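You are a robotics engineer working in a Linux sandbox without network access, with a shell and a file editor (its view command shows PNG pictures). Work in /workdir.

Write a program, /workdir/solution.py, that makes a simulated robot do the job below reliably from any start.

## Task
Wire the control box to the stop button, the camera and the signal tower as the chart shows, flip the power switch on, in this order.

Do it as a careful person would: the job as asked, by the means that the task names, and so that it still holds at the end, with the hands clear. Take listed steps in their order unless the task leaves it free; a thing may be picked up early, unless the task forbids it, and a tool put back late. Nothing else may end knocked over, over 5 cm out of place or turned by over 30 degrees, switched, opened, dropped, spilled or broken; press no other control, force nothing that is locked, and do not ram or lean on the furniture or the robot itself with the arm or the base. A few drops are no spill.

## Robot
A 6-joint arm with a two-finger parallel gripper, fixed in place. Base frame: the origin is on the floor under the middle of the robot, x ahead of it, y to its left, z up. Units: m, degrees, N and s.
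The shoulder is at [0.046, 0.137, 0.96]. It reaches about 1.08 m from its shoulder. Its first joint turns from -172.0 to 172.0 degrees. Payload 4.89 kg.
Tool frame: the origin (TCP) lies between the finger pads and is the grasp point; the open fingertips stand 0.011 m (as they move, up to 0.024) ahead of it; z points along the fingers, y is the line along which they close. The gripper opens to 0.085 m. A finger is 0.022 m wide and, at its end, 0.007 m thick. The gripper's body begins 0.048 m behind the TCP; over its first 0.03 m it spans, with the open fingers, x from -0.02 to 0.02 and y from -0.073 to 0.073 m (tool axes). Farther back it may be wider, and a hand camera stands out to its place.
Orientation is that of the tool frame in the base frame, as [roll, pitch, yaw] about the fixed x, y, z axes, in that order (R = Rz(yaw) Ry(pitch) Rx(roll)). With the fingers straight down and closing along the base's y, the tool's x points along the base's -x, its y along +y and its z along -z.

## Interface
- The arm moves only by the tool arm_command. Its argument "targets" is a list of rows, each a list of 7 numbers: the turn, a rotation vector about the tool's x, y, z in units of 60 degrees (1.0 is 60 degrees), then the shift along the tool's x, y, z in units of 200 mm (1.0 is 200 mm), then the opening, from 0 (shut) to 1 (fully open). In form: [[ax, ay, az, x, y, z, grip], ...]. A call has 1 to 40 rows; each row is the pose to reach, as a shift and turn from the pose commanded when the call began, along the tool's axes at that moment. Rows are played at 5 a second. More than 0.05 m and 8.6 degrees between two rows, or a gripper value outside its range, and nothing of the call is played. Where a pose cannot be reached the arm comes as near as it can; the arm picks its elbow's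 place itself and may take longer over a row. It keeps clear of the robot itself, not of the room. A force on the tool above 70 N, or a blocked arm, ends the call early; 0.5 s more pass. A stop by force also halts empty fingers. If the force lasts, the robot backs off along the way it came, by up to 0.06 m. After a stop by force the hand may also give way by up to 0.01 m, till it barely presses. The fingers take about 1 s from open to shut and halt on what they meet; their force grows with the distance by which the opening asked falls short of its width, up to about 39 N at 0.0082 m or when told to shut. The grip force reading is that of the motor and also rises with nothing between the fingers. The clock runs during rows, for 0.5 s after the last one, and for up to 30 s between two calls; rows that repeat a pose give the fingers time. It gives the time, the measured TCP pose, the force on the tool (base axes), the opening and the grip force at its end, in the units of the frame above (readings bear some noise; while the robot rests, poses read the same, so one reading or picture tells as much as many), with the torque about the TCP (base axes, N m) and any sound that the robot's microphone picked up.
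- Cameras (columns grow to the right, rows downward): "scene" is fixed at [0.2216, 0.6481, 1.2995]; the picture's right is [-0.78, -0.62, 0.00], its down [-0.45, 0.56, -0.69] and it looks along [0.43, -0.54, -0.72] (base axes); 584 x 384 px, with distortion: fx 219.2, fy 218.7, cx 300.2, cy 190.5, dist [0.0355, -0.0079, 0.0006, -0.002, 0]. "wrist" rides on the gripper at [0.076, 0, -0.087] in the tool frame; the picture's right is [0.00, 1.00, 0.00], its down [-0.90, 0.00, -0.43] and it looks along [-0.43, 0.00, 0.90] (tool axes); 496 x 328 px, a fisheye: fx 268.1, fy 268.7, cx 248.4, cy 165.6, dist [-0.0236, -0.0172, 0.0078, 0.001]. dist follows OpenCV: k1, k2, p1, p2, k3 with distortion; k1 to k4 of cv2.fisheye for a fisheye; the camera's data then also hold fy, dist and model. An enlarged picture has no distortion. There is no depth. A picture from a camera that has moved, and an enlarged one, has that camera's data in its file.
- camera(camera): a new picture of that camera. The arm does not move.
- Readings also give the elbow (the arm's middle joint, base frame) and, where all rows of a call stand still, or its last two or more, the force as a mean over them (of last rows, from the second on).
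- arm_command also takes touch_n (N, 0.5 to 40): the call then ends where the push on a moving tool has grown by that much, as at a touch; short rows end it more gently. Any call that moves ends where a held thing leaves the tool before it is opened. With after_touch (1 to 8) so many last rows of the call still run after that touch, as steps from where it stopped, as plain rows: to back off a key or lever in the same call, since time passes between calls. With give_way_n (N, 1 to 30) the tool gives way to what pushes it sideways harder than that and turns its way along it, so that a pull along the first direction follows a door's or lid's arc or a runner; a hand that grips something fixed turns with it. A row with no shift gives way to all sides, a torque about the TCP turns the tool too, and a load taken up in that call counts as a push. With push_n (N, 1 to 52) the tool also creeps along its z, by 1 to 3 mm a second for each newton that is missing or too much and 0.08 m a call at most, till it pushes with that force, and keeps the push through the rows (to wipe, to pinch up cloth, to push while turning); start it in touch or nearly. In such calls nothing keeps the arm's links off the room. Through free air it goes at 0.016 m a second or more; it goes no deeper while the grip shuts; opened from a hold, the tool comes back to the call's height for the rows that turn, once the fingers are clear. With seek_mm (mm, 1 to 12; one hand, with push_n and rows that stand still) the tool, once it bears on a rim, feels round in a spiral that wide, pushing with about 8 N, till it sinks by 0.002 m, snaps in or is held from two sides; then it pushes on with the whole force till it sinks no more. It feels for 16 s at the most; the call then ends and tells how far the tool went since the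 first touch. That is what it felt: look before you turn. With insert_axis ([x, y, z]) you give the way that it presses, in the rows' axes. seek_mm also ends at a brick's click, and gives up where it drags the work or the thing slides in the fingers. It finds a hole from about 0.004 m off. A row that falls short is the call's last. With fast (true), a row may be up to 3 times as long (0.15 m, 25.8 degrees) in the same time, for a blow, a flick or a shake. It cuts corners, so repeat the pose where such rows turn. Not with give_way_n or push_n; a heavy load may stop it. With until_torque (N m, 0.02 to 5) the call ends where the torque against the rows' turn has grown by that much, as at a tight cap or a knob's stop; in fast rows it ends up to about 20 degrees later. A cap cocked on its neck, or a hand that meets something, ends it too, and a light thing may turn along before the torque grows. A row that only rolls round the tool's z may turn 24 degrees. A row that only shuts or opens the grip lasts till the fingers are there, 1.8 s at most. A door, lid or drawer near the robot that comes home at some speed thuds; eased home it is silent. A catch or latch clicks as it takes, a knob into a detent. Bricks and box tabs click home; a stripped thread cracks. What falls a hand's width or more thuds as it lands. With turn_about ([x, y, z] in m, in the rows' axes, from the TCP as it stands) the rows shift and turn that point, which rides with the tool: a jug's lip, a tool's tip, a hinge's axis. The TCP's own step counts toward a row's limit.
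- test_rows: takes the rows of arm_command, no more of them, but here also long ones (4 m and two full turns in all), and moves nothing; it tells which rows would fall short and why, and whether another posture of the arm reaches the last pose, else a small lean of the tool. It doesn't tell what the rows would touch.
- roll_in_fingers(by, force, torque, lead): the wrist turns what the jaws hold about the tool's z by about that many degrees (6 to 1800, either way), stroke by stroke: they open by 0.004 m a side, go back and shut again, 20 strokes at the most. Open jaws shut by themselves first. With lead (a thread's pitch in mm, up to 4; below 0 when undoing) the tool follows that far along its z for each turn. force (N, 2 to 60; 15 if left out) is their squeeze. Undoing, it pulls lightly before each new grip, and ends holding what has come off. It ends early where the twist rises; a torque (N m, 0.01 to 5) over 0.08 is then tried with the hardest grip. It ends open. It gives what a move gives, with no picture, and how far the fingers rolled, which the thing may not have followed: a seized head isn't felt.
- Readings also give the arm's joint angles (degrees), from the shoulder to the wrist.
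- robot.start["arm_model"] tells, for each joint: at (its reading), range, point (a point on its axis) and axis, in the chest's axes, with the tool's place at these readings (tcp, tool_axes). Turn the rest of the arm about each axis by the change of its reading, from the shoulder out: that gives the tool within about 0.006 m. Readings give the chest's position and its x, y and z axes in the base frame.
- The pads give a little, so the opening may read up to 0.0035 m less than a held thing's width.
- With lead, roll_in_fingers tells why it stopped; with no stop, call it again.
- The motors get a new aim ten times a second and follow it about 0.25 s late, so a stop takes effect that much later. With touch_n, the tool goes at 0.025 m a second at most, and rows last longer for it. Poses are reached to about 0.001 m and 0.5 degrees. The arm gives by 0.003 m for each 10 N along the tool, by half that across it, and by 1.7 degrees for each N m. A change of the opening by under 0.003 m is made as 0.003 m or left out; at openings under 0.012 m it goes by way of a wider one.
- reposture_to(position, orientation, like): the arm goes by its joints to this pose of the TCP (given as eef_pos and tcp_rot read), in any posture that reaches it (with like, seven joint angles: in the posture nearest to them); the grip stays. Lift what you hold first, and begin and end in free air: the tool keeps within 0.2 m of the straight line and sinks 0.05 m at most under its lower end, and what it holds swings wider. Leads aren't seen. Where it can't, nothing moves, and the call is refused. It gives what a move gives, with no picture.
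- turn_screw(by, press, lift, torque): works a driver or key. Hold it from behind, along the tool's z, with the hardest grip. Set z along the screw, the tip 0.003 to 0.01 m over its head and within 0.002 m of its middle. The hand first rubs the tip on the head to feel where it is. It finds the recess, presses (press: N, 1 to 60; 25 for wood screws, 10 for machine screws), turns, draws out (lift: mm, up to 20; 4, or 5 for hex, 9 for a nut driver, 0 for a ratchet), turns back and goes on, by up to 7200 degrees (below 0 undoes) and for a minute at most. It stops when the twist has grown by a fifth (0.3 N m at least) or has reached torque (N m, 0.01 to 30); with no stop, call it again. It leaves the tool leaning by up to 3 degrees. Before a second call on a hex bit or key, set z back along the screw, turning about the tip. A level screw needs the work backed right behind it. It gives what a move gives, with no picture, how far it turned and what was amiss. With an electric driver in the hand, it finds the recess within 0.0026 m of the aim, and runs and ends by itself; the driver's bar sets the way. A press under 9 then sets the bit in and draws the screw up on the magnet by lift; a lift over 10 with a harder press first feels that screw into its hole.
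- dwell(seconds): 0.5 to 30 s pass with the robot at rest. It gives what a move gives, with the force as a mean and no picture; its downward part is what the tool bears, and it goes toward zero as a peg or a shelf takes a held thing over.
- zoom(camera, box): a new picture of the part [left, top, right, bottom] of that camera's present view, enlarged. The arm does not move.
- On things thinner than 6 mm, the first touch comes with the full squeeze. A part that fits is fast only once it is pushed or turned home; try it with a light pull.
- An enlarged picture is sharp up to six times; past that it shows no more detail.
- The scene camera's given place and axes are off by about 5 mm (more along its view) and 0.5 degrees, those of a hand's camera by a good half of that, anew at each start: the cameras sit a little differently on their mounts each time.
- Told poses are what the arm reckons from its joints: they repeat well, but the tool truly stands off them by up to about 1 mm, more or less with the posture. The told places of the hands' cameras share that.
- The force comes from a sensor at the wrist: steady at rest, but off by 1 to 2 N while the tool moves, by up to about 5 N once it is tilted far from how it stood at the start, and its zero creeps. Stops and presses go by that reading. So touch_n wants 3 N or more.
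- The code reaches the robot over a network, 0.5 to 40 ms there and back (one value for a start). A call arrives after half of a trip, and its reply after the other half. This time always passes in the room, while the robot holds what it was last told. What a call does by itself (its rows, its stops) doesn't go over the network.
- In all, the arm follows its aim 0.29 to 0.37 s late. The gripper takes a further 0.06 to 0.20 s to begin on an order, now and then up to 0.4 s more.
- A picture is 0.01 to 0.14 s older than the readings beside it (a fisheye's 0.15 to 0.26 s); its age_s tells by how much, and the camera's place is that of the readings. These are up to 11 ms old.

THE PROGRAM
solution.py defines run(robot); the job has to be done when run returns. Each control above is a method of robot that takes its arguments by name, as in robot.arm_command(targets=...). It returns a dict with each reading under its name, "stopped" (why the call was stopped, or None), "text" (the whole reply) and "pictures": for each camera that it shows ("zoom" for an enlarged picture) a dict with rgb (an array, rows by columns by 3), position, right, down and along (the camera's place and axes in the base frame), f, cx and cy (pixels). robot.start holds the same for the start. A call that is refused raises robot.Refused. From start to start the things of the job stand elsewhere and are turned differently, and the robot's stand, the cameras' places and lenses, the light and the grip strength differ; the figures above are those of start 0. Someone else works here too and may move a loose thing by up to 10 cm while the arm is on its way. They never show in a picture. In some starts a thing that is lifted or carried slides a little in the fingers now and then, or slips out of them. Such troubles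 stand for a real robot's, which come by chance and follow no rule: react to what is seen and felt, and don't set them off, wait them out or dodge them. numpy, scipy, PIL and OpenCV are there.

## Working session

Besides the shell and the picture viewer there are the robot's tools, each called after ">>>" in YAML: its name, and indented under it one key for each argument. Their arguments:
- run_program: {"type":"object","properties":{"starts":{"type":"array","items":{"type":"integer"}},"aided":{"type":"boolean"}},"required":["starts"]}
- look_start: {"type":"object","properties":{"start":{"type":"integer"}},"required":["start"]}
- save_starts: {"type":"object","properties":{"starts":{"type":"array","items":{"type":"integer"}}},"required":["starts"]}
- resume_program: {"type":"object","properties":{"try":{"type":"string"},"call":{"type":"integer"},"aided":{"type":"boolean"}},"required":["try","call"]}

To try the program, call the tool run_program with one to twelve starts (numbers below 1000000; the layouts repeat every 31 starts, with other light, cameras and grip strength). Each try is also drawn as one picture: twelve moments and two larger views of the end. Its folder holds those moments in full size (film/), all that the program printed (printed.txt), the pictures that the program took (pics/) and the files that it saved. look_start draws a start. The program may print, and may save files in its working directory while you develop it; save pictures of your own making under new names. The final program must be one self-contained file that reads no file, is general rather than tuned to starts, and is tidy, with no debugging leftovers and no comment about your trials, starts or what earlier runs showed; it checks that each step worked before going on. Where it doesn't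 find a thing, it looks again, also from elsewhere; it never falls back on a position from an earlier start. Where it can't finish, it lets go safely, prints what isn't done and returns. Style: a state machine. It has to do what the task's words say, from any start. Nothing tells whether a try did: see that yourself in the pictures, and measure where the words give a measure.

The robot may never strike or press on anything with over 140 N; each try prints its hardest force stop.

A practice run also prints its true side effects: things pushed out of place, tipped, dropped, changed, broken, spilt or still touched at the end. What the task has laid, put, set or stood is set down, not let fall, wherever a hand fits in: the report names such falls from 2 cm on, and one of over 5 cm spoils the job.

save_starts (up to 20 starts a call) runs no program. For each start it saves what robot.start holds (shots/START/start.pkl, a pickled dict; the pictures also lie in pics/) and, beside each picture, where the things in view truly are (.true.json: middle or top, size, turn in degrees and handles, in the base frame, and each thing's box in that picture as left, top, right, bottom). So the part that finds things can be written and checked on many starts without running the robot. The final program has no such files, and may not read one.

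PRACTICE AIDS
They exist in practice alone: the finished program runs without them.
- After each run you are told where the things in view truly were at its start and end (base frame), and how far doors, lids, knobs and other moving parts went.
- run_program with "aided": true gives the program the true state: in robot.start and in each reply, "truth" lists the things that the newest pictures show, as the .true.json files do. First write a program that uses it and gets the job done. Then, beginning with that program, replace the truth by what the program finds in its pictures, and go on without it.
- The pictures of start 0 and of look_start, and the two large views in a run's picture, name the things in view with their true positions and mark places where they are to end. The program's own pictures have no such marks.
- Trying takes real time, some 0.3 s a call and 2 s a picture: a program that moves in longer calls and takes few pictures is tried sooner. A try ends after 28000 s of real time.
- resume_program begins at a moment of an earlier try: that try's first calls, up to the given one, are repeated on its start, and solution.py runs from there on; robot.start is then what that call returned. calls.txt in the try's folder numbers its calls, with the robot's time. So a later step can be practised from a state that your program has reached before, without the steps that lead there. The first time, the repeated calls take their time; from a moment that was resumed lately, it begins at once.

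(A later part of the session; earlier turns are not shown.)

```bash
cd /workdir && wc -l dev/*.py && cat dev/build.sh && cat dev/p1_base.py dev/p2_arm.py
```

```text
   12 dev/ex1.py
   21 dev/ex2.py
   37 dev/ex3.py
   43 dev/ex4.py
   14 dev/ex5.py
   39 dev/ex6.py
   27 dev/ex7.py
   27 dev/ex8.py
   62 dev/hook.py
   64 dev/lib0.py
    7 dev/load.py
  236 dev/p1_base.py
  232 dev/p2_arm.py
   97 dev/p3_sockets.py
  253 dev/p4_leads.py
  150 dev/p5_plans.py
  457 dev/p6_job.py
   12 dev/truths.py
 1790 total
#!/bin/bash
# build.sh dev | final
cd /workdir/dev
if [ "$1" = dev ]; then cat p[1-9]_*.py hook.py > ../solution.py
else cat p[1-9]_*.py | grep -v '# dev$' > ../solution.py; fi
python3 -m py_compile ../solution.py && wc -l ../solution.py; rm -rf ../__pycache__
"""Wire the control box to the stop button, the camera and the signal tower, then switch it on.

The job is a state machine (class Job). Most places are given in the rig frame: its origin is on
the table, on the line of the devices' front faces, in front of the power switch; x runs along the
row of devices from the stop button to the tower, y points into the sockets and z up.
Lengths are in metres and angles in degrees.
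"""
from collections import Counter, namedtuple
from dataclasses import dataclass, replace
from itertools import product

import cv2
import numpy as np
from scipy import ndimage
from scipy.optimize import least_squares
from scipy.spatial.transform import Rotation

X, Y, Z = np.eye(3)

# The chart: each lead with its two sockets, left to right, in the order of the job.
WIRING = {"red": ("OUT", "STOP"), "blue": ("CAM", "NET"), "yellow": ("LAMP", "IN")}

# The devices' build. The sockets are searched for around these places, and then measured.
SOCKET_X = {"OUT": -0.265, "STOP": -0.140, "AUX": -0.090, "CAM": -0.040, "LAMP": 0.010,
            "NET": 0.140, "IN": 0.265}
SOCKET_Z = 0.040
ROCKER = np.array([0.0, 0.037, 0.079])
DEVICES = np.array([
    [[-0.300, 0.000, 0.0], [-0.230, 0.070, 0.072]],      # stop button
    [[-0.286, 0.014, 0.0], [-0.244, 0.056, 0.105]],      # its mushroom
    [[-0.175, 0.000, 0.0], [0.045, 0.075, 0.072]],       # control box
    [[-0.014, 0.028, 0.0], [0.014, 0.046, 0.083]],       # its rocker
    [[0.107, 0.000, 0.0], [0.173, 0.066, 0.072]],        # camera
    [[0.099, 0.018, 0.095], [0.181, 0.046, 0.123]],      # its head
    [[0.232, 0.000, 0.0], [0.298, 0.066, 0.072]],        # signal tower
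    [[0.242, 0.010, 0.0], [0.288, 0.056, 0.187]],        # its lamps
])
TABS = np.array([[[x - 0.010, -0.020, 0.0], [x + 0.010, 0.0, 0.005]]
                 for x in (-0.265, -0.065, 0.140, 0.265)])


class Setback(Exception):
    """A step did not work out; the job goes on from a safe state."""


def unit(v):
    return v / np.linalg.norm(v, axis=-1, keepdims=True)


def wrap(angle):
    return (angle + 180.0) % 360.0 - 180.0


def level(heading):
    """The level unit vector with this heading."""
    return np.array([np.cos(np.radians(heading)), np.sin(np.radians(heading)), 0.0])


def heading_of(v):
    return float(np.degrees(np.arctan2(v[1], v[0])))


def turn(heading=0.0, pitch=0.0, roll=0.0):
    """Axes of a thing whose x points along the heading, raised by pitch and rolled about itself."""
    return Rotation.from_euler("xyz", [roll, -pitch, heading], degrees=True).as_matrix()


def corners(box):
    return np.array(list(product(*np.transpose(box))))


@dataclass(frozen=True)
class Frame:
    """A level frame, given in the base frame."""
    origin: np.ndarray
    yaw: float

    @property
    def axes(self):
        return turn(self.yaw)

    def to_base(self, points):
        return np.asarray(points) @ self.axes.T + self.origin

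    def from_base(self, points):
        return (np.asarray(points) - self.origin) @ self.axes


BASE = Frame(np.zeros(3), 0.0)


# ---------------------------------------------------------------------------------- pictures

class View:
    """A picture with its camera, placed in some frame."""

    def __init__(self, picture, frame=BASE, mount=np.zeros(6)):
        """mount: shift and rotation vector, in the camera's axes, that correct its told pose."""
        self.picture = picture
        self.rgb = np.ascontiguousarray(picture["rgb"])
        told = np.column_stack([picture["right"], picture["down"], picture["along"]])
        self.position = frame.from_base(picture["position"] + told @ mount[:3])
        self.axes = frame.axes.T @ told @ Rotation.from_rotvec(mount[3:]).as_matrix()
        self.focal = np.array([picture["f"], picture.get("fy", picture["f"])])
        self.centre = np.array([picture["cx"], picture["cy"]])
        self.dist = np.asarray(picture.get("dist", np.zeros(5)), float)
        self.fisheye = picture.get("model") == "fisheye"

    def project(self, points):
        """Pixels of points (any shape that ends in 3); far outside for points behind the camera."""
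        x, y, z = np.moveaxis((np.asarray(points) - self.position) @ self.axes, -1, 0)
        if self.fisheye:
            radius = np.maximum(np.hypot(x, y), 1e-9)
            angle = np.minimum(np.arctan2(radius, z), 1.5)
            scale = angle * np.polyval([*self.dist[3::-1], 1.0], angle ** 2) / radius
            u, v = x * scale, y * scale
        else:
            k1, k2, p1, p2, k3 = self.dist
            u, v = x / np.maximum(z, 1e-6), y / np.maximum(z, 1e-6)
            r2 = np.minimum(u * u + v * v, 4.0)
            scale = 1 + k1 * r2 + k2 * r2 ** 2 + k3 * r2 ** 3
            u, v = (u * scale + 2 * p1 * u * v + p2 * (r2 + 2 * u * u),
                    v * scale + 2 * p2 * u * v + p1 * (r2 + 2 * v * v))
        return np.clip(np.stack([u, v], -1) * self.focal + self.centre, -1e4, 1e4)

    def rays(self, pixels):
        flat = ((np.asarray(pixels, float) - self.centre) / self.focal).reshape(1, -1, 2)
        undistort = cv2.fisheye.undistortPoints if self.fisheye else cv2.undistortPoints
        flat = undistort(flat, np.eye(3), self.dist).reshape(-1, 2)
        return unit(np.column_stack([flat, np.ones(len(flat))]) @ self.axes.T)

    def shows(self, points, margin=2):
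        pixels = self.project(points)
        size = np.array(self.rgb.shape[1::-1])
        return np.all((pixels >= margin) & (pixels < size - 1 - margin), axis=-1)

    def sample(self, points, image=None):
        """The picture, or an image of its size, read at a grid (rows, columns, 3) of points."""
        pixels = self.project(points).astype(np.float32)
        image = self.rgb if image is None else image
        return cv2.remap(image.astype(np.float32), pixels[..., 0], pixels[..., 1], cv2.INTER_LINEAR)

    def shadow(self, solids, grow=0):
        """Mask of the pixels covered by convex solids, each given by its corners."""
        mask = np.zeros(self.rgb.shape[:2], np.uint8)
        for solid in solids:
            middles = (solid[:, None] + solid[None]).reshape(-1, 3) / 2
            cv2.fillConvexPoly(mask, cv2.convexHull(np.int32(self.project(middles).round())), 1)
        return cv2.dilate(mask, np.ones((2 * grow + 1,) * 2, np.uint8)) > 0


def plane(origin, across, up, xs, ys):
    """A grid of points: one column for each of xs, one row for each of ys."""
    return origin + np.asarray(xs)[None, :, None] * across + np.asarray(ys)[:, None, None] * up


# ------------------------------------------------------------------------------ finding the rig

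RIG_MARKS = [("red", (-0.265, 0.035, 0.097)), ("yellow", (-0.265, 0.030, 0.042)),
             ("green", (0.000, 0.037, 0.078)), ("green", (0.265, 0.033, 0.117)),
             ("yellow", (0.265, 0.033, 0.142)), ("red", (0.265, 0.033, 0.168))]
RIG_FACES = ([("yellow", (x, y, z)) for x in (-0.288, -0.242) for y, z in ((0.0, 0.03), (0.01, 0.07))]
             + [("pale", (x, 0.02, 0.07)) for x in (-0.16, -0.12, -0.08, -0.04, 0.03)]
             + [("dark", (x, 0.01, 0.05)) for x in (0.12, 0.14, 0.16)]
             + [("pale", (x, 0.005, 0.065)) for x in (0.242, 0.288)])


def paint_masks(rgb):
    """Where the picture shows each of the devices' paints."""
    hue, saturation, value = np.moveaxis(cv2.cvtColor(rgb, cv2.COLOR_RGB2HSV).astype(int), -1, 0)
    bright = np.percentile(value, 97)
    vivid = (saturation > 125) & (value > 0.25 * bright)
    return {"red": vivid & ((hue < 8) | (hue > 172)),
            "yellow": vivid & (hue > 13) & (hue < 35),
            "green": (saturation > 80) & (value > 0.18 * bright) & (hue > 48) & (hue < 84),
            "pale": (saturation < 85) & (value > 0.5 * bright),
            "dark": value < 0.36 * bright}


def blob_centres(mask, most=40):
    _, _, stats, centres = cv2.connectedComponentsWithStats(mask.astype(np.uint8), connectivity=4)
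    area, extent = stats[1:, 4], stats[1:, 2:4].max(axis=1)
    compact = np.flatnonzero((area >= 3) & (area > 0.2 * extent ** 2))
    return centres[1:][compact[np.argsort(-area[compact])][:most]]


def frames_through(view, ray_a, mark_a, ray_b, mark_b):
    """The level frames that put two marks on their two rays."""
    if max(ray_a[2], ray_b[2]) > -0.08:
        return
    slope_a, slope_b = ray_a / -ray_a[2], ray_b / -ray_b[2]
    spread, offset = (slope_b - slope_a)[:2], (slope_a * mark_a[2] - slope_b * mark_b[2])[:2]
    gap = (mark_b - mark_a)[:2]
    for height in np.roots([spread @ spread, 2 * spread @ offset, offset @ offset - gap @ gap]):
        if np.isreal(height) and 0.2 < height.real < 1.2:
            yaw = heading_of(spread * height.real + offset) - heading_of(gap)
            place = view.position + slope_a * (height.real - mark_a[2])
            yield Frame(place - turn(yaw) @ mark_a, yaw)


def find_rig(picture):
    """The rig frame from the coloured parts of the devices, or None if they are not in view."""
    view = View(picture)
    masks = paint_masks(view.rgb)
    blobs = {paint: blob_centres(masks[paint]) for paint in ("red", "yellow", "green")}
    if not all(len(found) for found in blobs.values()):
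        return None
    rays = {paint: view.rays(found) for paint, found in blobs.items()}
    near = {paint: ndimage.binary_dilation(mask) for paint, mask in masks.items()}
    probes = RIG_MARKS + RIG_FACES
    places = np.array([place for _, place in probes])

    def agreement(frame):
        points = frame.to_base(places)
        if not 0.4 < frame.origin[2] < 1.1 or np.linalg.norm(frame.origin[:2]) > 1.4:
            return 0.0
        hits = [shown and near[paint][v, u] for (paint, _), shown, (u, v)
                in zip(probes, view.shows(points), view.project(points).round().astype(int))]
        return (np.mean(hits[:len(RIG_MARKS)]) + np.mean(hits[len(RIG_MARKS):])) / 2

    guesses = [frame for a, b in ((0, 3), (0, 2), (1, 3), (1, 5))
               for ray_a, ray_b in product(rays[probes[a][0]], rays[probes[b][0]])
               for frame in frames_through(view, ray_a, places[a], ray_b, places[b])]
    best = max(guesses, key=agreement, default=None)
    if best is None or agreement(best) < 0.72:
        return None

    def misses(state):
        pixels = view.project(Frame(state[:3], state[3]).to_base(places[:len(RIG_MARKS)]))
        nearest = [blobs[paint][np.argmin(np.linalg.norm(blobs[paint] - pixel, axis=1))]
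                   for (paint, _), pixel in zip(RIG_MARKS, pixels)]
        return np.ravel(pixels - nearest)

    state = least_squares(misses, [*best.origin, best.yaw], loss="cauchy", f_scale=1.5,
                          x_scale=[0.01, 0.01, 0.01, 1.0]).x
    return Frame(state[:3], wrap(state[3]))


# ------------------------------------------------------------------------------------ the arm
# The hand's axes: x ahead (away from its camera), y the closing line, z back along the fingers.

TOOL_TO_HAND = np.diag([-1.0, 1.0, -1.0])
FULL_OPENING = 0.085
FINGER_REACH = 0.0244
FINGER_HALF_WIDTH = 0.011
CAMERA_PLACE = np.array([-0.076, 0.0, 0.087])
CAMERA_LINE = unit(np.array([0.43, 0.0, -0.90]))


class OutOfReach(Setback):
    pass


@dataclass(frozen=True)
class Pose:
    """The TCP's place and the hand's attitude: tilt swings the fingers ahead, lean to the left."""
    position: np.ndarray
    heading: float
    tilt: float = 0.0
    lean: float = 0.0

    @property
    def axes(self):
        return turn(self.heading, 0.0, self.lean) @ turn(0.0, self.tilt)

    @classmethod
    def from_axes(cls, position, axes):
        heading, lean, dip = Rotation.from_matrix(axes).as_euler("ZXY", degrees=True)
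        return cls(position, heading, -dip, lean)

    @classmethod
    def putting(cls, hand_point, at, heading, tilt=0.0, lean=0.0):
        """The pose that brings a point given in the hand's axes to a place."""
        pose = cls(np.asarray(at, float), heading, tilt, lean)
        return pose.shifted(-pose.axes @ hand_point)

    @classmethod
    def looking(cls, at, distance, heading, tilt):
        return cls.putting(CAMERA_PLACE + distance * CAMERA_LINE, at, heading, tilt)

    @property
    def lowest(self):
        """The height of the lowest edge of the shut fingertips."""
        return self.place([(x, 0.0, -FINGER_REACH) for x in (-FINGER_HALF_WIDTH, FINGER_HALF_WIDTH)])[:, 2].min()

    def shifted(self, by):
        return replace(self, position=self.position + by)

    def raised_to(self, height):
        return self.shifted(Z * max(0.0, height - self.position[2]))

    def place(self, hand_points):
        return np.asarray(hand_points) @ self.axes.T + self.position

    def towards(self, other, share):
        """The pose part of the way to another; headings are taken as they are, unwrapped."""
        return Pose(*(a + (b - a) * share for a, b in zip(vars(self).values(), vars(other).values())))


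HAND = Pose(np.zeros(3), 0.0)


def finger_outline(opening, side):
    """Convex solids, in the hand's axes, that hold one finger and its links."""
    inner = opening / 2
    tip = -FINGER_REACH + 0.013 * (opening / FULL_OPENING) ** 2.5
    stations = [(0.011, inner, inner + 0.008, tip), (0.012, inner, inner + 0.016, tip + 0.020),
                (0.016, inner, inner + 0.020, tip + 0.036), (0.020, 0.0, inner + 0.033, tip + 0.050),
                (0.020, 0.0, 0.062 + 0.13 * opening, 0.070), (0.020, 0.0, 0.055, 0.095)]
    rings = [np.array([(x, side * y, z) for x in (-half, half) for y in (near, far)])
             for half, near, far, z in stations]
    return [np.vstack(pair) for pair in zip(rings, rings[1:])]


def hand_balls(opening):
    """Centres (hand's axes) and radii of balls that trace the hand and its camera."""
    edges = [solid[:4] + (solid[4:] - solid[:4]) * share for side in (-1, 1)
             for solid in finger_outline(opening, side) for share in (0.0, 0.33, 0.67)]
    balls = [(*point, 0.0) for point in np.vstack(edges)]
    balls += [(0.0, 0.0, z, 0.040) for z in (0.112, 0.14, 0.17, 0.20)] + [(0.0, 0.0, 0.24, 0.055)]
    balls += [(-0.080, y, 0.096, 0.025) for y in (-0.01, 0.01)] + [(-0.055, 0.0, 0.125, 0.02)]
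    balls = np.array(balls)
    return balls[:, :3], balls[:, 3]


def clearance(pose, opening, boxes):
    """The least gap between the hand and boxes that lie square to the frame."""
    centres, radii = hand_balls(opening)
    points = pose.place(centres)[:, None]
    outside = np.maximum(boxes[:, 0] - points, points - boxes[:, 1])
    gaps = np.linalg.norm(np.maximum(outside, 0), axis=2) + np.minimum(outside.max(axis=2), 0)
    return float((gaps - radii[:, None]).min())


class Arm:
    """Moves the hand through poses given in self.frame, and keeps track of what was commanded."""

    def __init__(self, robot):
        self.robot = robot
        self.frame = BASE
        self.reply = robot.start
        self.sounds = []
        self.opening = min(robot.start["gripper_width"], FULL_OPENING)
        self.commanded = self.reading()
        model = robot.start["arm_model"]
        points, axes = np.array(model["point"]), np.array(model["axis"])
        self.shoulder = np.array([*points[0, :2], points[1, 2]]) + robot.start["chest position"]
        self.arm_length = sum(np.linalg.norm(np.cross(points[a] - points[b], axes[1]))
                              for a, b in ((3, 1), (4, 3)))
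        self.wrist_link = abs((points[6] - points[5]) @ axes[5])
        self.wrist_offset = (points[6] - points[0]) @ axes[1]
        self.wrist_to_tcp = abs((model["tcp"] - points[5]) @ axes[6])

    def reading(self):
        axes = Rotation.from_euler("xyz", self.reply["tcp_rot"], degrees=True).as_matrix()
        return np.array(self.reply["eef_pos"]), axes @ TOOL_TO_HAND

    def in_frame(self, position, axes):
        return Pose.from_axes(self.frame.from_base(position), self.frame.axes.T @ axes)

    @property
    def pose(self):
        return self.in_frame(*self.commanded)

    @property
    def measured(self):
        return self.in_frame(*self.reading())

    @property
    def force(self):
        return np.array(self.reply.get("mean force", self.reply["wrist_force"])) @ self.frame.axes

    @property
    def width(self):
        return self.reply["gripper_width"]

    def posture(self, pose):
        """The first joint's angle, the last one's, and how much farther the arm could stretch."""
        ahead, _, up = (self.frame.axes @ pose.axes).T
        wrist = self.frame.to_base(pose.position) + up * self.wrist_to_tcp - self.shoulder
        radius = max(np.hypot(*wrist[:2]), 0.2)
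        swing = heading_of(wrist) - np.degrees(np.arcsin(self.wrist_offset / radius))
        sideways = level(swing + 90.0)
        outward = unit(np.cross(sideways, up))
        stretch = np.linalg.norm(wrist - self.wrist_link * outward - self.wrist_offset * sideways)
        roll = np.degrees(np.arctan2(np.cross(ahead, outward) @ up, ahead @ outward))
        return swing, roll, self.arm_length - stretch if stretch > 0.17 else 0.0

    def reaches(self, pose, spare=0.010):
        _, roll, left = self.posture(pose)
        return abs(roll) < 171.0 and left > spare

    def way(self, waypoints, step):
        """The poses of the rows through the waypoints; the hand turns as its last joint allows."""
        poses = [self.pose]
        for goal in waypoints:
            here = poses[-1]
            (swing_a, roll_a, _), (swing_b, roll_b, _) = self.posture(here), self.posture(goal)
            rough = here.heading + wrap(swing_b - swing_a) - (roll_b - roll_a)
            goal = replace(goal, heading=rough + wrap(goal.heading - rough))
            angle = (np.hypot(goal.heading - here.heading, goal.tilt - here.tilt)
                     + abs(goal.lean - here.lean))
            length = np.linalg.norm(goal.position - here.position)
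            count = int(max(1, np.ceil(length / step), np.ceil(angle / min(7.5, 500 * step))))
            poses += [here.towards(goal, (k + 1) / count) for k in range(count)]
        return poses[1:]

    def move(self, *waypoints, opening=None, step=0.04, rest=0, touch=None):
        """Goes through the waypoints, then rests for some rows. Tells whether a touch ended it."""
        if opening is not None:
            self.opening = float(np.clip(opening, 0.0, FULL_OPENING))
        poses = self.way(waypoints or [self.pose], step)
        poses += poses[-1:] * rest
        while poses:
            first = self.pose
            turned = np.cumsum(np.abs(wrap(np.diff([pose.heading for pose in [first] + poses]))))
            count = min(40, np.searchsorted(turned, 140.0))
            if self.play(poses[:count], touch):
                return True
            poses = poses[count:]
        return False

    def play(self, poses, touch):
        """One call of arm_command."""
        start, start_axes = self.commanded
        tool = start_axes @ TOOL_TO_HAND
        goals = [(self.frame.to_base(pose.position), self.frame.axes @ pose.axes) for pose in poses]
        rows = [[*Rotation.from_matrix(tool.T @ axes @ TOOL_TO_HAND).as_rotvec(degrees=True) / 60.0,
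                 *tool.T @ (position - start) / 0.2, self.opening / FULL_OPENING]
                for position, axes in goals]
        options = {"touch_n": touch} if touch else {}
        self.reply = self.robot.arm_command(targets=np.array(rows).tolist(), **options)
        self.sounds.append(str(self.reply.get("heard", "")))
        stop = self.reply["stopped"] or ""
        if "as much as was asked" in stop:
            self.commanded = self.nearest_on([self.commanded] + goals)
            return True
        if stop or "out of reach" in self.reply["text"]:
            self.commanded = self.reading()
            raise Setback(stop) if stop else OutOfReach("a pose was out of reach")
        self.commanded = goals[-1]
        return False

    def nearest_on(self, goals):
        """The pose on the line through the goals that is nearest to the measured one."""
        position, axes = self.reading()
        best = (np.inf, position, axes)
        for (a, a_axes), (b, b_axes) in zip(goals, goals[1:]):
            share = np.clip((position - a) @ (b - a) / max((b - a) @ (b - a), 1e-12), 0.0, 1.0)
            between = a_axes @ Rotation.from_rotvec(
                Rotation.from_matrix(a_axes.T @ b_axes).as_rotvec() * share).as_matrix()
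            miss = (np.linalg.norm(a + (b - a) * share - position)
                    + 0.05 * np.linalg.norm(between - axes))
            if miss < best[0]:
                best = (miss, a + (b - a) * share, between)
        return best[1:]

    def go(self, *waypoints, **options):
        """A move through free air that ends at rest, and is checked against the readings."""
        self.move(*waypoints, rest=2, **options)
        (aim, aim_axes), (position, axes) = self.commanded, self.reading()
        if np.linalg.norm(aim - position) > 0.0025 or np.linalg.norm(aim_axes - axes) > 0.025:
            goal = self.pose
            self.commanded = position, axes
            self.move(goal, rest=2, step=0.01)

    def set_opening(self, opening):
        self.move(opening=opening, rest=3)
```

```bash
cd /workdir && cat dev/p3_sockets.py dev/p4_leads.py
```

```text
# ---------------------------------------------------------------------------------- sockets

FACE_GRAIN = 0.00025
MOUNT_SPREAD = np.array([0.003, 0.003, 0.005, 0.005, 0.005, 0.005])
Sighting = namedtuple("Sighting", "socket picture pixel")


def socket_pattern(socket, blur):
    """How a socket looks on its face: a dark hole, or on the black camera a bright rim."""
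    x, z = np.meshgrid(*(np.arange(-n, n + 1) * FACE_GRAIN for n in (40, 30)))
    if socket in WIRING["blue"]:
        outside = np.maximum(abs(x) - 0.0062, abs(z) - 0.0043)
    else:
        outside = np.hypot(x, z) - 0.0032
    pattern = (outside > 0) & (outside < 0.0009) if socket == "NET" else outside > 0
    return cv2.GaussianBlur(pattern.astype(np.float32), (0, 0), blur / FACE_GRAIN)


def peak_of(scores):
    """The row, column (both finer than a cell) and height of the peak, or None at the border."""
    row, column = np.unravel_index(np.argmax(scores), scores.shape)
    if not (0 < row < scores.shape[0] - 1 and 0 < column < scores.shape[1] - 1):
        return None
    fine = [(c - a) / (2 * (2 * b - a - c) + 1e-12) for a, b, c
            in (scores[row - 1:row + 2, column], scores[row, column - 1:column + 2])]
    return row + fine[0], column + fine[1], scores[row, column]


def sight_socket(view, socket, near, span):
    """Where on the face the view shows this socket, within span of a guess; else None."""
    ray = near - view.position
    if not view.shows(near, 12) or unit(ray)[1] < 0.45 or np.linalg.norm(ray) > 0.36:
        return None
    cells = int(span / FACE_GRAIN)
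    grid = plane(near, X, Z, *(np.arange(-n - cells, n + cells + 1) * FACE_GRAIN for n in (40, 30)))
    blur = max(0.0003, 0.7 * np.linalg.norm(ray) / view.focal[0])
    face = cv2.GaussianBlur(view.sample(grid)[..., 1], (0, 0), 1.0)
    peak = peak_of(cv2.matchTemplate(face, socket_pattern(socket, blur), cv2.TM_CCOEFF_NORMED))
    if peak is None or peak[2] < (0.55 if socket == "NET" else 0.8):
        return None
    return near + ((peak[1] - cells) * X + (peak[0] - cells) * Z) * FACE_GRAIN


class Survey:
    """Fits the rig frame, the sockets and the hand camera's mount to pictures of the sockets."""

    def __init__(self, rough):
        self.rough = self.frame = rough
        self.mount = np.zeros(6)
        self.sockets = {name: np.array([x, 0.0, SOCKET_Z]) for name, x in SOCKET_X.items()}
        self.built = np.array(list(self.sockets.values()))
        self.pictures, self.sightings = [], []
        self.table_height = None

    def view(self, picture):
        return View(picture, self.frame, self.mount)

    def sight(self, span):
        self.sightings = []
        for picture, (name, near) in product(self.pictures, self.sockets.items()):
            view = self.view(picture)
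            place = sight_socket(view, name, near, span)
            if place is not None:
                self.sightings.append(Sighting(name, picture, view.project(place)))

    def add(self, picture):
        self.pictures.append(picture)
        for span in (0.016, 0.004):
            self.sight(span)
            self.fit()

    def fit(self):
        names = list(self.sockets)

        def misses(state):
            frame, mount, sockets = Frame(state[:3], state[3]), state[4:10], state[10:].reshape(-1, 3)
            views = {id(picture): View(picture, frame, mount) for picture in self.pictures}
            seen = [(views[id(s.picture)].project(sockets[names.index(s.socket)]) - s.pixel) / 0.4
                    for s in self.sightings]
            felt = 0.0 if self.table_height is None else (state[2] - self.table_height) / 0.0004
            return np.hstack([*seen, felt, (state[:3] - self.rough.origin) / 0.03,
                              (state[3] - self.rough.yaw) / 3.0, mount / MOUNT_SPREAD,
                              np.ravel((sockets - self.built) / [0.003, 0.0005, 0.0005])])

        start = np.hstack([self.frame.origin, self.frame.yaw, self.mount, *self.sockets.values()])
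        scale = np.full(len(start), 0.001)
        scale[3] = 0.1
        state = least_squares(misses, start, x_scale=scale, loss="soft_l1", f_scale=2.0,
                              max_nfev=25).x
        self.frame, self.mount = Frame(state[:3], state[3]), state[4:10]
        self.sockets = dict(zip(names, state[10:].reshape(-1, 3)))

    def seldom_seen(self):
        counted = [sighting.socket for sighting in self.sightings]
        return [name for name in self.sockets if counted.count(name) < 2]


# ------------------------------------------------------------------------------------ plugs
# A plug's axes: x towards its tip, z up; the origin is where the fingers take it.

TAIL, BODY_REAR, BODY_FRONT = -0.0215, -0.0115, 0.0185
CORD_RADIUS = 0.002


def ring(x, radius, count=12):
    angles = (np.arange(count) + 0.5) * 2 * np.pi / count
    return np.column_stack([np.full(count, x), radius * np.cos(angles), radius * np.sin(angles)])


@dataclass(frozen=True)
class PlugKind:
    width: float
    height: float
    pin: float
    round_pin: bool
    painted: np.ndarray

    @property
    def solids(self):
        """The coloured parts: body, boot and the start of the cord."""
        return [self.painted, np.vstack([ring(BODY_REAR, 0.0042), ring(TAIL, 0.0030)]),
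                np.vstack([ring(TAIL, CORD_RADIUS), ring(TAIL - 0.008, CORD_RADIUS)])]


BARREL_PLUG = PlugKind(0.0148, 0.0148, 0.009, True, np.vstack(
    [ring(BODY_REAR, 0.0075, 8), ring(BODY_REAR + 0.0006, 0.008, 8), ring(0.0065, 0.008, 8)]))
FLAT_PLUG = PlugKind(0.016, 0.013, 0.013, False, np.vstack(
    [corners(np.array([[BODY_REAR, -0.008, -0.0065], [BODY_FRONT, 0.008, 0.0065]])
             + np.outer([1, -1], 1 - axis) * 0.0008) for axis in np.eye(3)]))

LeadKind = namedtuple("LeadKind", "plug cord_length hue saturation")
LEADS = {"red": LeadKind(BARREL_PLUG, 0.310, 2.0, 0.85),
         "blue": LeadKind(FLAT_PLUG, 0.362, 218.0, 0.62),
         "yellow": LeadKind(BARREL_PLUG, 0.420, 44.0, 0.85)}


@dataclass(frozen=True)
class Plug:
    colour: str
    position: np.ndarray
    axes: np.ndarray

    @classmethod
    def lying(cls, colour, place, heading, roll=0.0):
        kind = LEADS[colour].plug
        height = (kind.width if roll else kind.height) / 2
        return cls(colour, np.array([*place[:2], height]), turn(heading, 0.0, roll))

    @classmethod
    def seated(cls, colour, socket):
        return cls(colour, socket - BODY_FRONT * Y, turn(90.0))

    @property
    def kind(self):
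        return LEADS[self.colour].plug

    @property
    def heading(self):
        return heading_of(self.axes[:, 0])

    @property
    def pitch(self):
        return float(np.degrees(np.arcsin(self.axes[2, 0])))

    @property
    def tip(self):
        return self.place(X * (BODY_FRONT + self.kind.pin))

    @property
    def box(self):
        """The box, square to the frame, that holds the plug."""
        half = self.kind.width / 2
        points = self.place(corners([[TAIL, -half, -half], [BODY_FRONT, half, half]]))
        return np.array([points.min(axis=0), points.max(axis=0)])

    @property
    def footprint(self):
        """Points all over the plug, its metal parts too."""
        half = self.kind.width / 2
        body = plane(0.0, X, Y, np.linspace(BODY_REAR, BODY_FRONT, 7), (-half, 0.0, half))
        return np.vstack([self.place(body.reshape(-1, 3)), self.tip])

    def place(self, points):
        return np.asarray(points) @ self.axes.T + self.position

    def nudged(self, change):
        """The plug shifted and turned (rotation vector, degrees) in its own axes."""
        turned = Rotation.from_rotvec(change[3:], degrees=True).as_matrix()
        return Plug(self.colour, self.place(change[:3]), self.axes @ turned)

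    def carried(self, before, after):
        """Where the plug is once the hand that holds it has gone from one pose to another."""
        turned = after.axes @ before.axes.T
        return Plug(self.colour, after.position + turned @ (self.position - before.position),
                    turned @ self.axes)


def lead_tints(rgb, neutral):
    """How fully each pixel shows each lead's colour; neutral is the colour of the table top."""
    balanced = cv2.GaussianBlur(rgb.astype(np.float32), (0, 0), 0.6) * np.float32(neutral.mean() / neutral)
    hue = cv2.cvtColor(balanced, cv2.COLOR_RGB2HSV)[..., 0]
    saturation = np.ptp(balanced, axis=2) / (balanced.max(axis=2) + 10.0)
    return {colour: (saturation / lead.saturation) ** 1.5 * (abs(wrap(hue - lead.hue)) < 21.0)
            for colour, lead in LEADS.items()}


def beyond_outline(pixels, solid_pixels):
    """How far pixels lie outside the convex hull of others; below zero inside it."""
    hull = cv2.convexHull(np.float32(solid_pixels), returnPoints=False).ravel()
    edges = solid_pixels[np.roll(hull, -1)] - solid_pixels[hull]
    normals = unit(edges[:, ::-1] * [1, -1] + 1e-12)
    return (pixels @ normals.T - np.sum(solid_pixels[hull] * normals, axis=1)).max(axis=1)


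PlugFit = namedtuple("PlugFit", "plug overlap mask", defaults=[None])


def fit_plug(view, tints, guess, spread):
    """Fits a plug's outline to its colour in a picture, within about spread of a guess."""
    grain = np.linalg.norm(guess.position - view.position) / view.focal[0]
    solids = guess.kind.solids
    mask, value = tints[guess.colour] > 0.5, cv2.blur(view.rgb, (3, 3)).max(axis=2)
    sample = value[mask & view.shadow([guess.place(solids[0])], grow=int(0.004 / grain))]
    if not len(sample):
        return PlugFit(guess, 0.0)
    mask &= value > 0.33 * np.percentile(sample, 70)
    mask = ndimage.binary_opening(ndimage.binary_fill_holes(mask), iterations=2)
    foreign = ndimage.binary_dilation(
        sum(tint > 0.5 for colour, tint in tints.items() if colour != guess.colour) > 0, iterations=3)
    edge = ndimage.binary_erosion(mask, border_value=1) ^ mask
    if (edge & ~foreign).sum() > 0.5 * edge.sum():
        edge &= ~foreign
    pixels = np.argwhere(edge)[::2, ::-1].astype(float)

    def gaps(change, among):
        plug = guess.nudged(change * spread)
        return grain * (0.5 + np.array([beyond_outline(among, view.project(plug.place(solid)))
                                        for solid in solids]))

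    change = np.zeros(6)
    for reach, tolerance in ((0.010, 0.003), (0.004, 0.001), (0.0015, 0.0003)):
        each = gaps(change, pixels)
        near = pixels[(each[:2].min(axis=0) < np.minimum(reach, each[2] + 0.001))]
        if len(near) < 20:
            return PlugFit(guess, 0.0)
        weight = np.sqrt(40.0 / len(near)) / tolerance

        def misses(state):
            gap = gaps(state, near).min(axis=0)
            return np.hstack([weight * tolerance * np.arctan(gap / tolerance), state])

        change = least_squares(misses, change, method="lm", diff_step=None, max_nfev=140).x
    plug = guess.nudged(change * spread)
    outline = view.shadow([plug.place(solid) for solid in solids])
    around = ndimage.binary_dilation(view.shadow([plug.place(solids[0])]), iterations=int(0.003 / grain))
    judged = (around | outline) & ~(foreign & ~mask & ~ndimage.binary_erosion(foreign, iterations=3))
    return PlugFit(plug, (mask & outline & judged).sum() / max(1, ((mask | outline) & judged).sum()), mask)


# ---------------------------------------------------------------------------- the table top

TABLE = np.array([[-0.372, -0.294], [0.462, 0.080]])
MAP_GRAIN = 0.002
CORD_STEP = 0.005
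MAP_POINTS = plane(Z * 0.005, X, Y, *(np.arange(low, high, MAP_GRAIN) for low, high in TABLE.T))


def plug_scores(paint, kind, heading):
    """High where a map shows a plug's body with this heading: a cord behind it and none ahead."""
    cells = np.arange(-24, 25) * MAP_GRAIN
    along, across, _ = np.moveaxis(plane(0.0, X, Y, cells, cells) @ turn(heading), -1, 0)
    front = kind.painted[:, 0].max()
    body = (along > BODY_REAR) & (along < front)

    def weighed(*parts):
        weights = sum(weight * part / part.sum() for weight, part in parts)
        return cv2.filter2D(np.float32(paint), -1, np.float32(weights), borderType=cv2.BORDER_CONSTANT)

    sides = [weighed((1.0, body & (abs(across - middle) < 0.0022))) for middle in (-0.0045, 0.0045)]
    return np.minimum(*sides) + weighed(
        (0.4, (along > TAIL - 0.014) & (along < BODY_REAR - 0.003) & (abs(across) < 0.0022)),
        (-0.4, body & (abs(abs(across) - 0.013) < 0.003)),
        (-0.4, (along > front + 0.003) & (along < front + 0.024) & (abs(across) < 0.006)))


class TableMap:
    """What an overview shows of the leads: their loose plugs, and where their cords run."""

    def __init__(self, view, neutral, seated):
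        """seated: for each socket, the plug that was put into it."""
        self.view = view
        self.tints = tints = lead_tints(view.rgb, neutral)
        self.seated = {socket: plug for socket, plug in seated.items()
                       if tints[plug.colour][view.shadow([plug.place(plug.kind.painted)])].mean() > 0.25}
        hidden = view.shadow([corners(box) for box in (*DEVICES, TABS[0])], grow=1)
        hidden |= view.shadow([corners(plug.box) for plug in self.seated.values()], grow=3)
        seen = view.shows(MAP_POINTS) & (view.sample(MAP_POINTS, hidden) < 0.5)
        self.paint = {colour: np.clip((view.sample(MAP_POINTS, tint) - 0.13) / 0.5, 0.0, 1.0) * seen
                      for colour, tint in tints.items()}
        self.plugs = {colour: self.find_plugs(colour) for colour in LEADS}

    def open_sockets(self, colour):
        return [socket for socket in WIRING[colour] if socket not in self.seated]

    def tint_at(self, colour, points):
        return self.view.sample(points[None], self.tints[colour])[0]

    def shade(self, colour, points):
        cells = (np.asarray(points)[..., :2] - TABLE[0]) / MAP_GRAIN
        return ndimage.map_coordinates(self.paint[colour], [cells[..., 1], cells[..., 0]], order=1)

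    def find_plugs(self, colour):
        """The lead's loose plugs, from left to right."""
        plugs, wanted = [], len(self.open_sockets(colour))
        if not wanted:
            return plugs
        headings = np.arange(0.0, 360.0, 10.0)
        scores = np.array([plug_scores(self.paint[colour], LEADS[colour].plug, heading)
                           for heading in headings])
        while len(plugs) < wanted and scores.max() > 0.7:
            index, *cell = np.unravel_index(np.argmax(scores), scores.shape)
            place = MAP_POINTS[tuple(cell)]
            ways = [Plug.lying(colour, place, headings[index] + half_turn) for half_turn in (0.0, 180.0)]
            lengths = [min(len(self.cord_from(way)), 12) for way in ways]
            log('   plug?', colour, np.round(place[:2], 3), headings[index], round(float(scores.max()), 2), lengths)  # dev
            if min(lengths) < 12:
                plugs.append(ways[np.argmax(lengths)])
            scores[:, np.linalg.norm(MAP_POINTS - place, axis=2) < 0.035] = 0.0
        return sorted(plugs, key=lambda plug: plug.position[0])

    def cord_from(self, plug):
        """Points along the cord, from the plug's tail on, as far as it can be followed."""
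        points, heading, lost = [plug.place(TAIL * X)], plug.heading + 180.0, 0
        bends = np.arange(-36.0, 37.0, 3.0)
        while len(points) * CORD_STEP < LEADS[plug.colour].cord_length and lost * CORD_STEP < 0.04:
            ways = np.array([level(heading + bend) for bend in bends])
            ahead = ways[:, None] * np.linspace(0.003, 0.014 + lost * CORD_STEP, 8)[:, None]
            scores = self.shade(plug.colour, points[-1] + ahead).mean(axis=1) - 0.1 * (bends / 36.0) ** 2
            heading += bends[np.argmax(scores)]
            points.append(points[-1] + CORD_STEP * level(heading))
            lost = 0 if self.shade(plug.colour, points[-1:])[0] > 0.2 else lost + 1
        return np.array(points[:len(points) - lost]) * [1, 1, 0] + CORD_RADIUS * Z

    def covered_by(self, colour):
        """The places on the table that a lead covers, also where it runs under another."""
        return np.vstack([MAP_POINTS[self.paint[colour] > 0.5],
                          *(plug.footprint for plug in self.plugs[colour]),
                          *(self.cord_from(plug) for plug in self.plugs[colour])])
```

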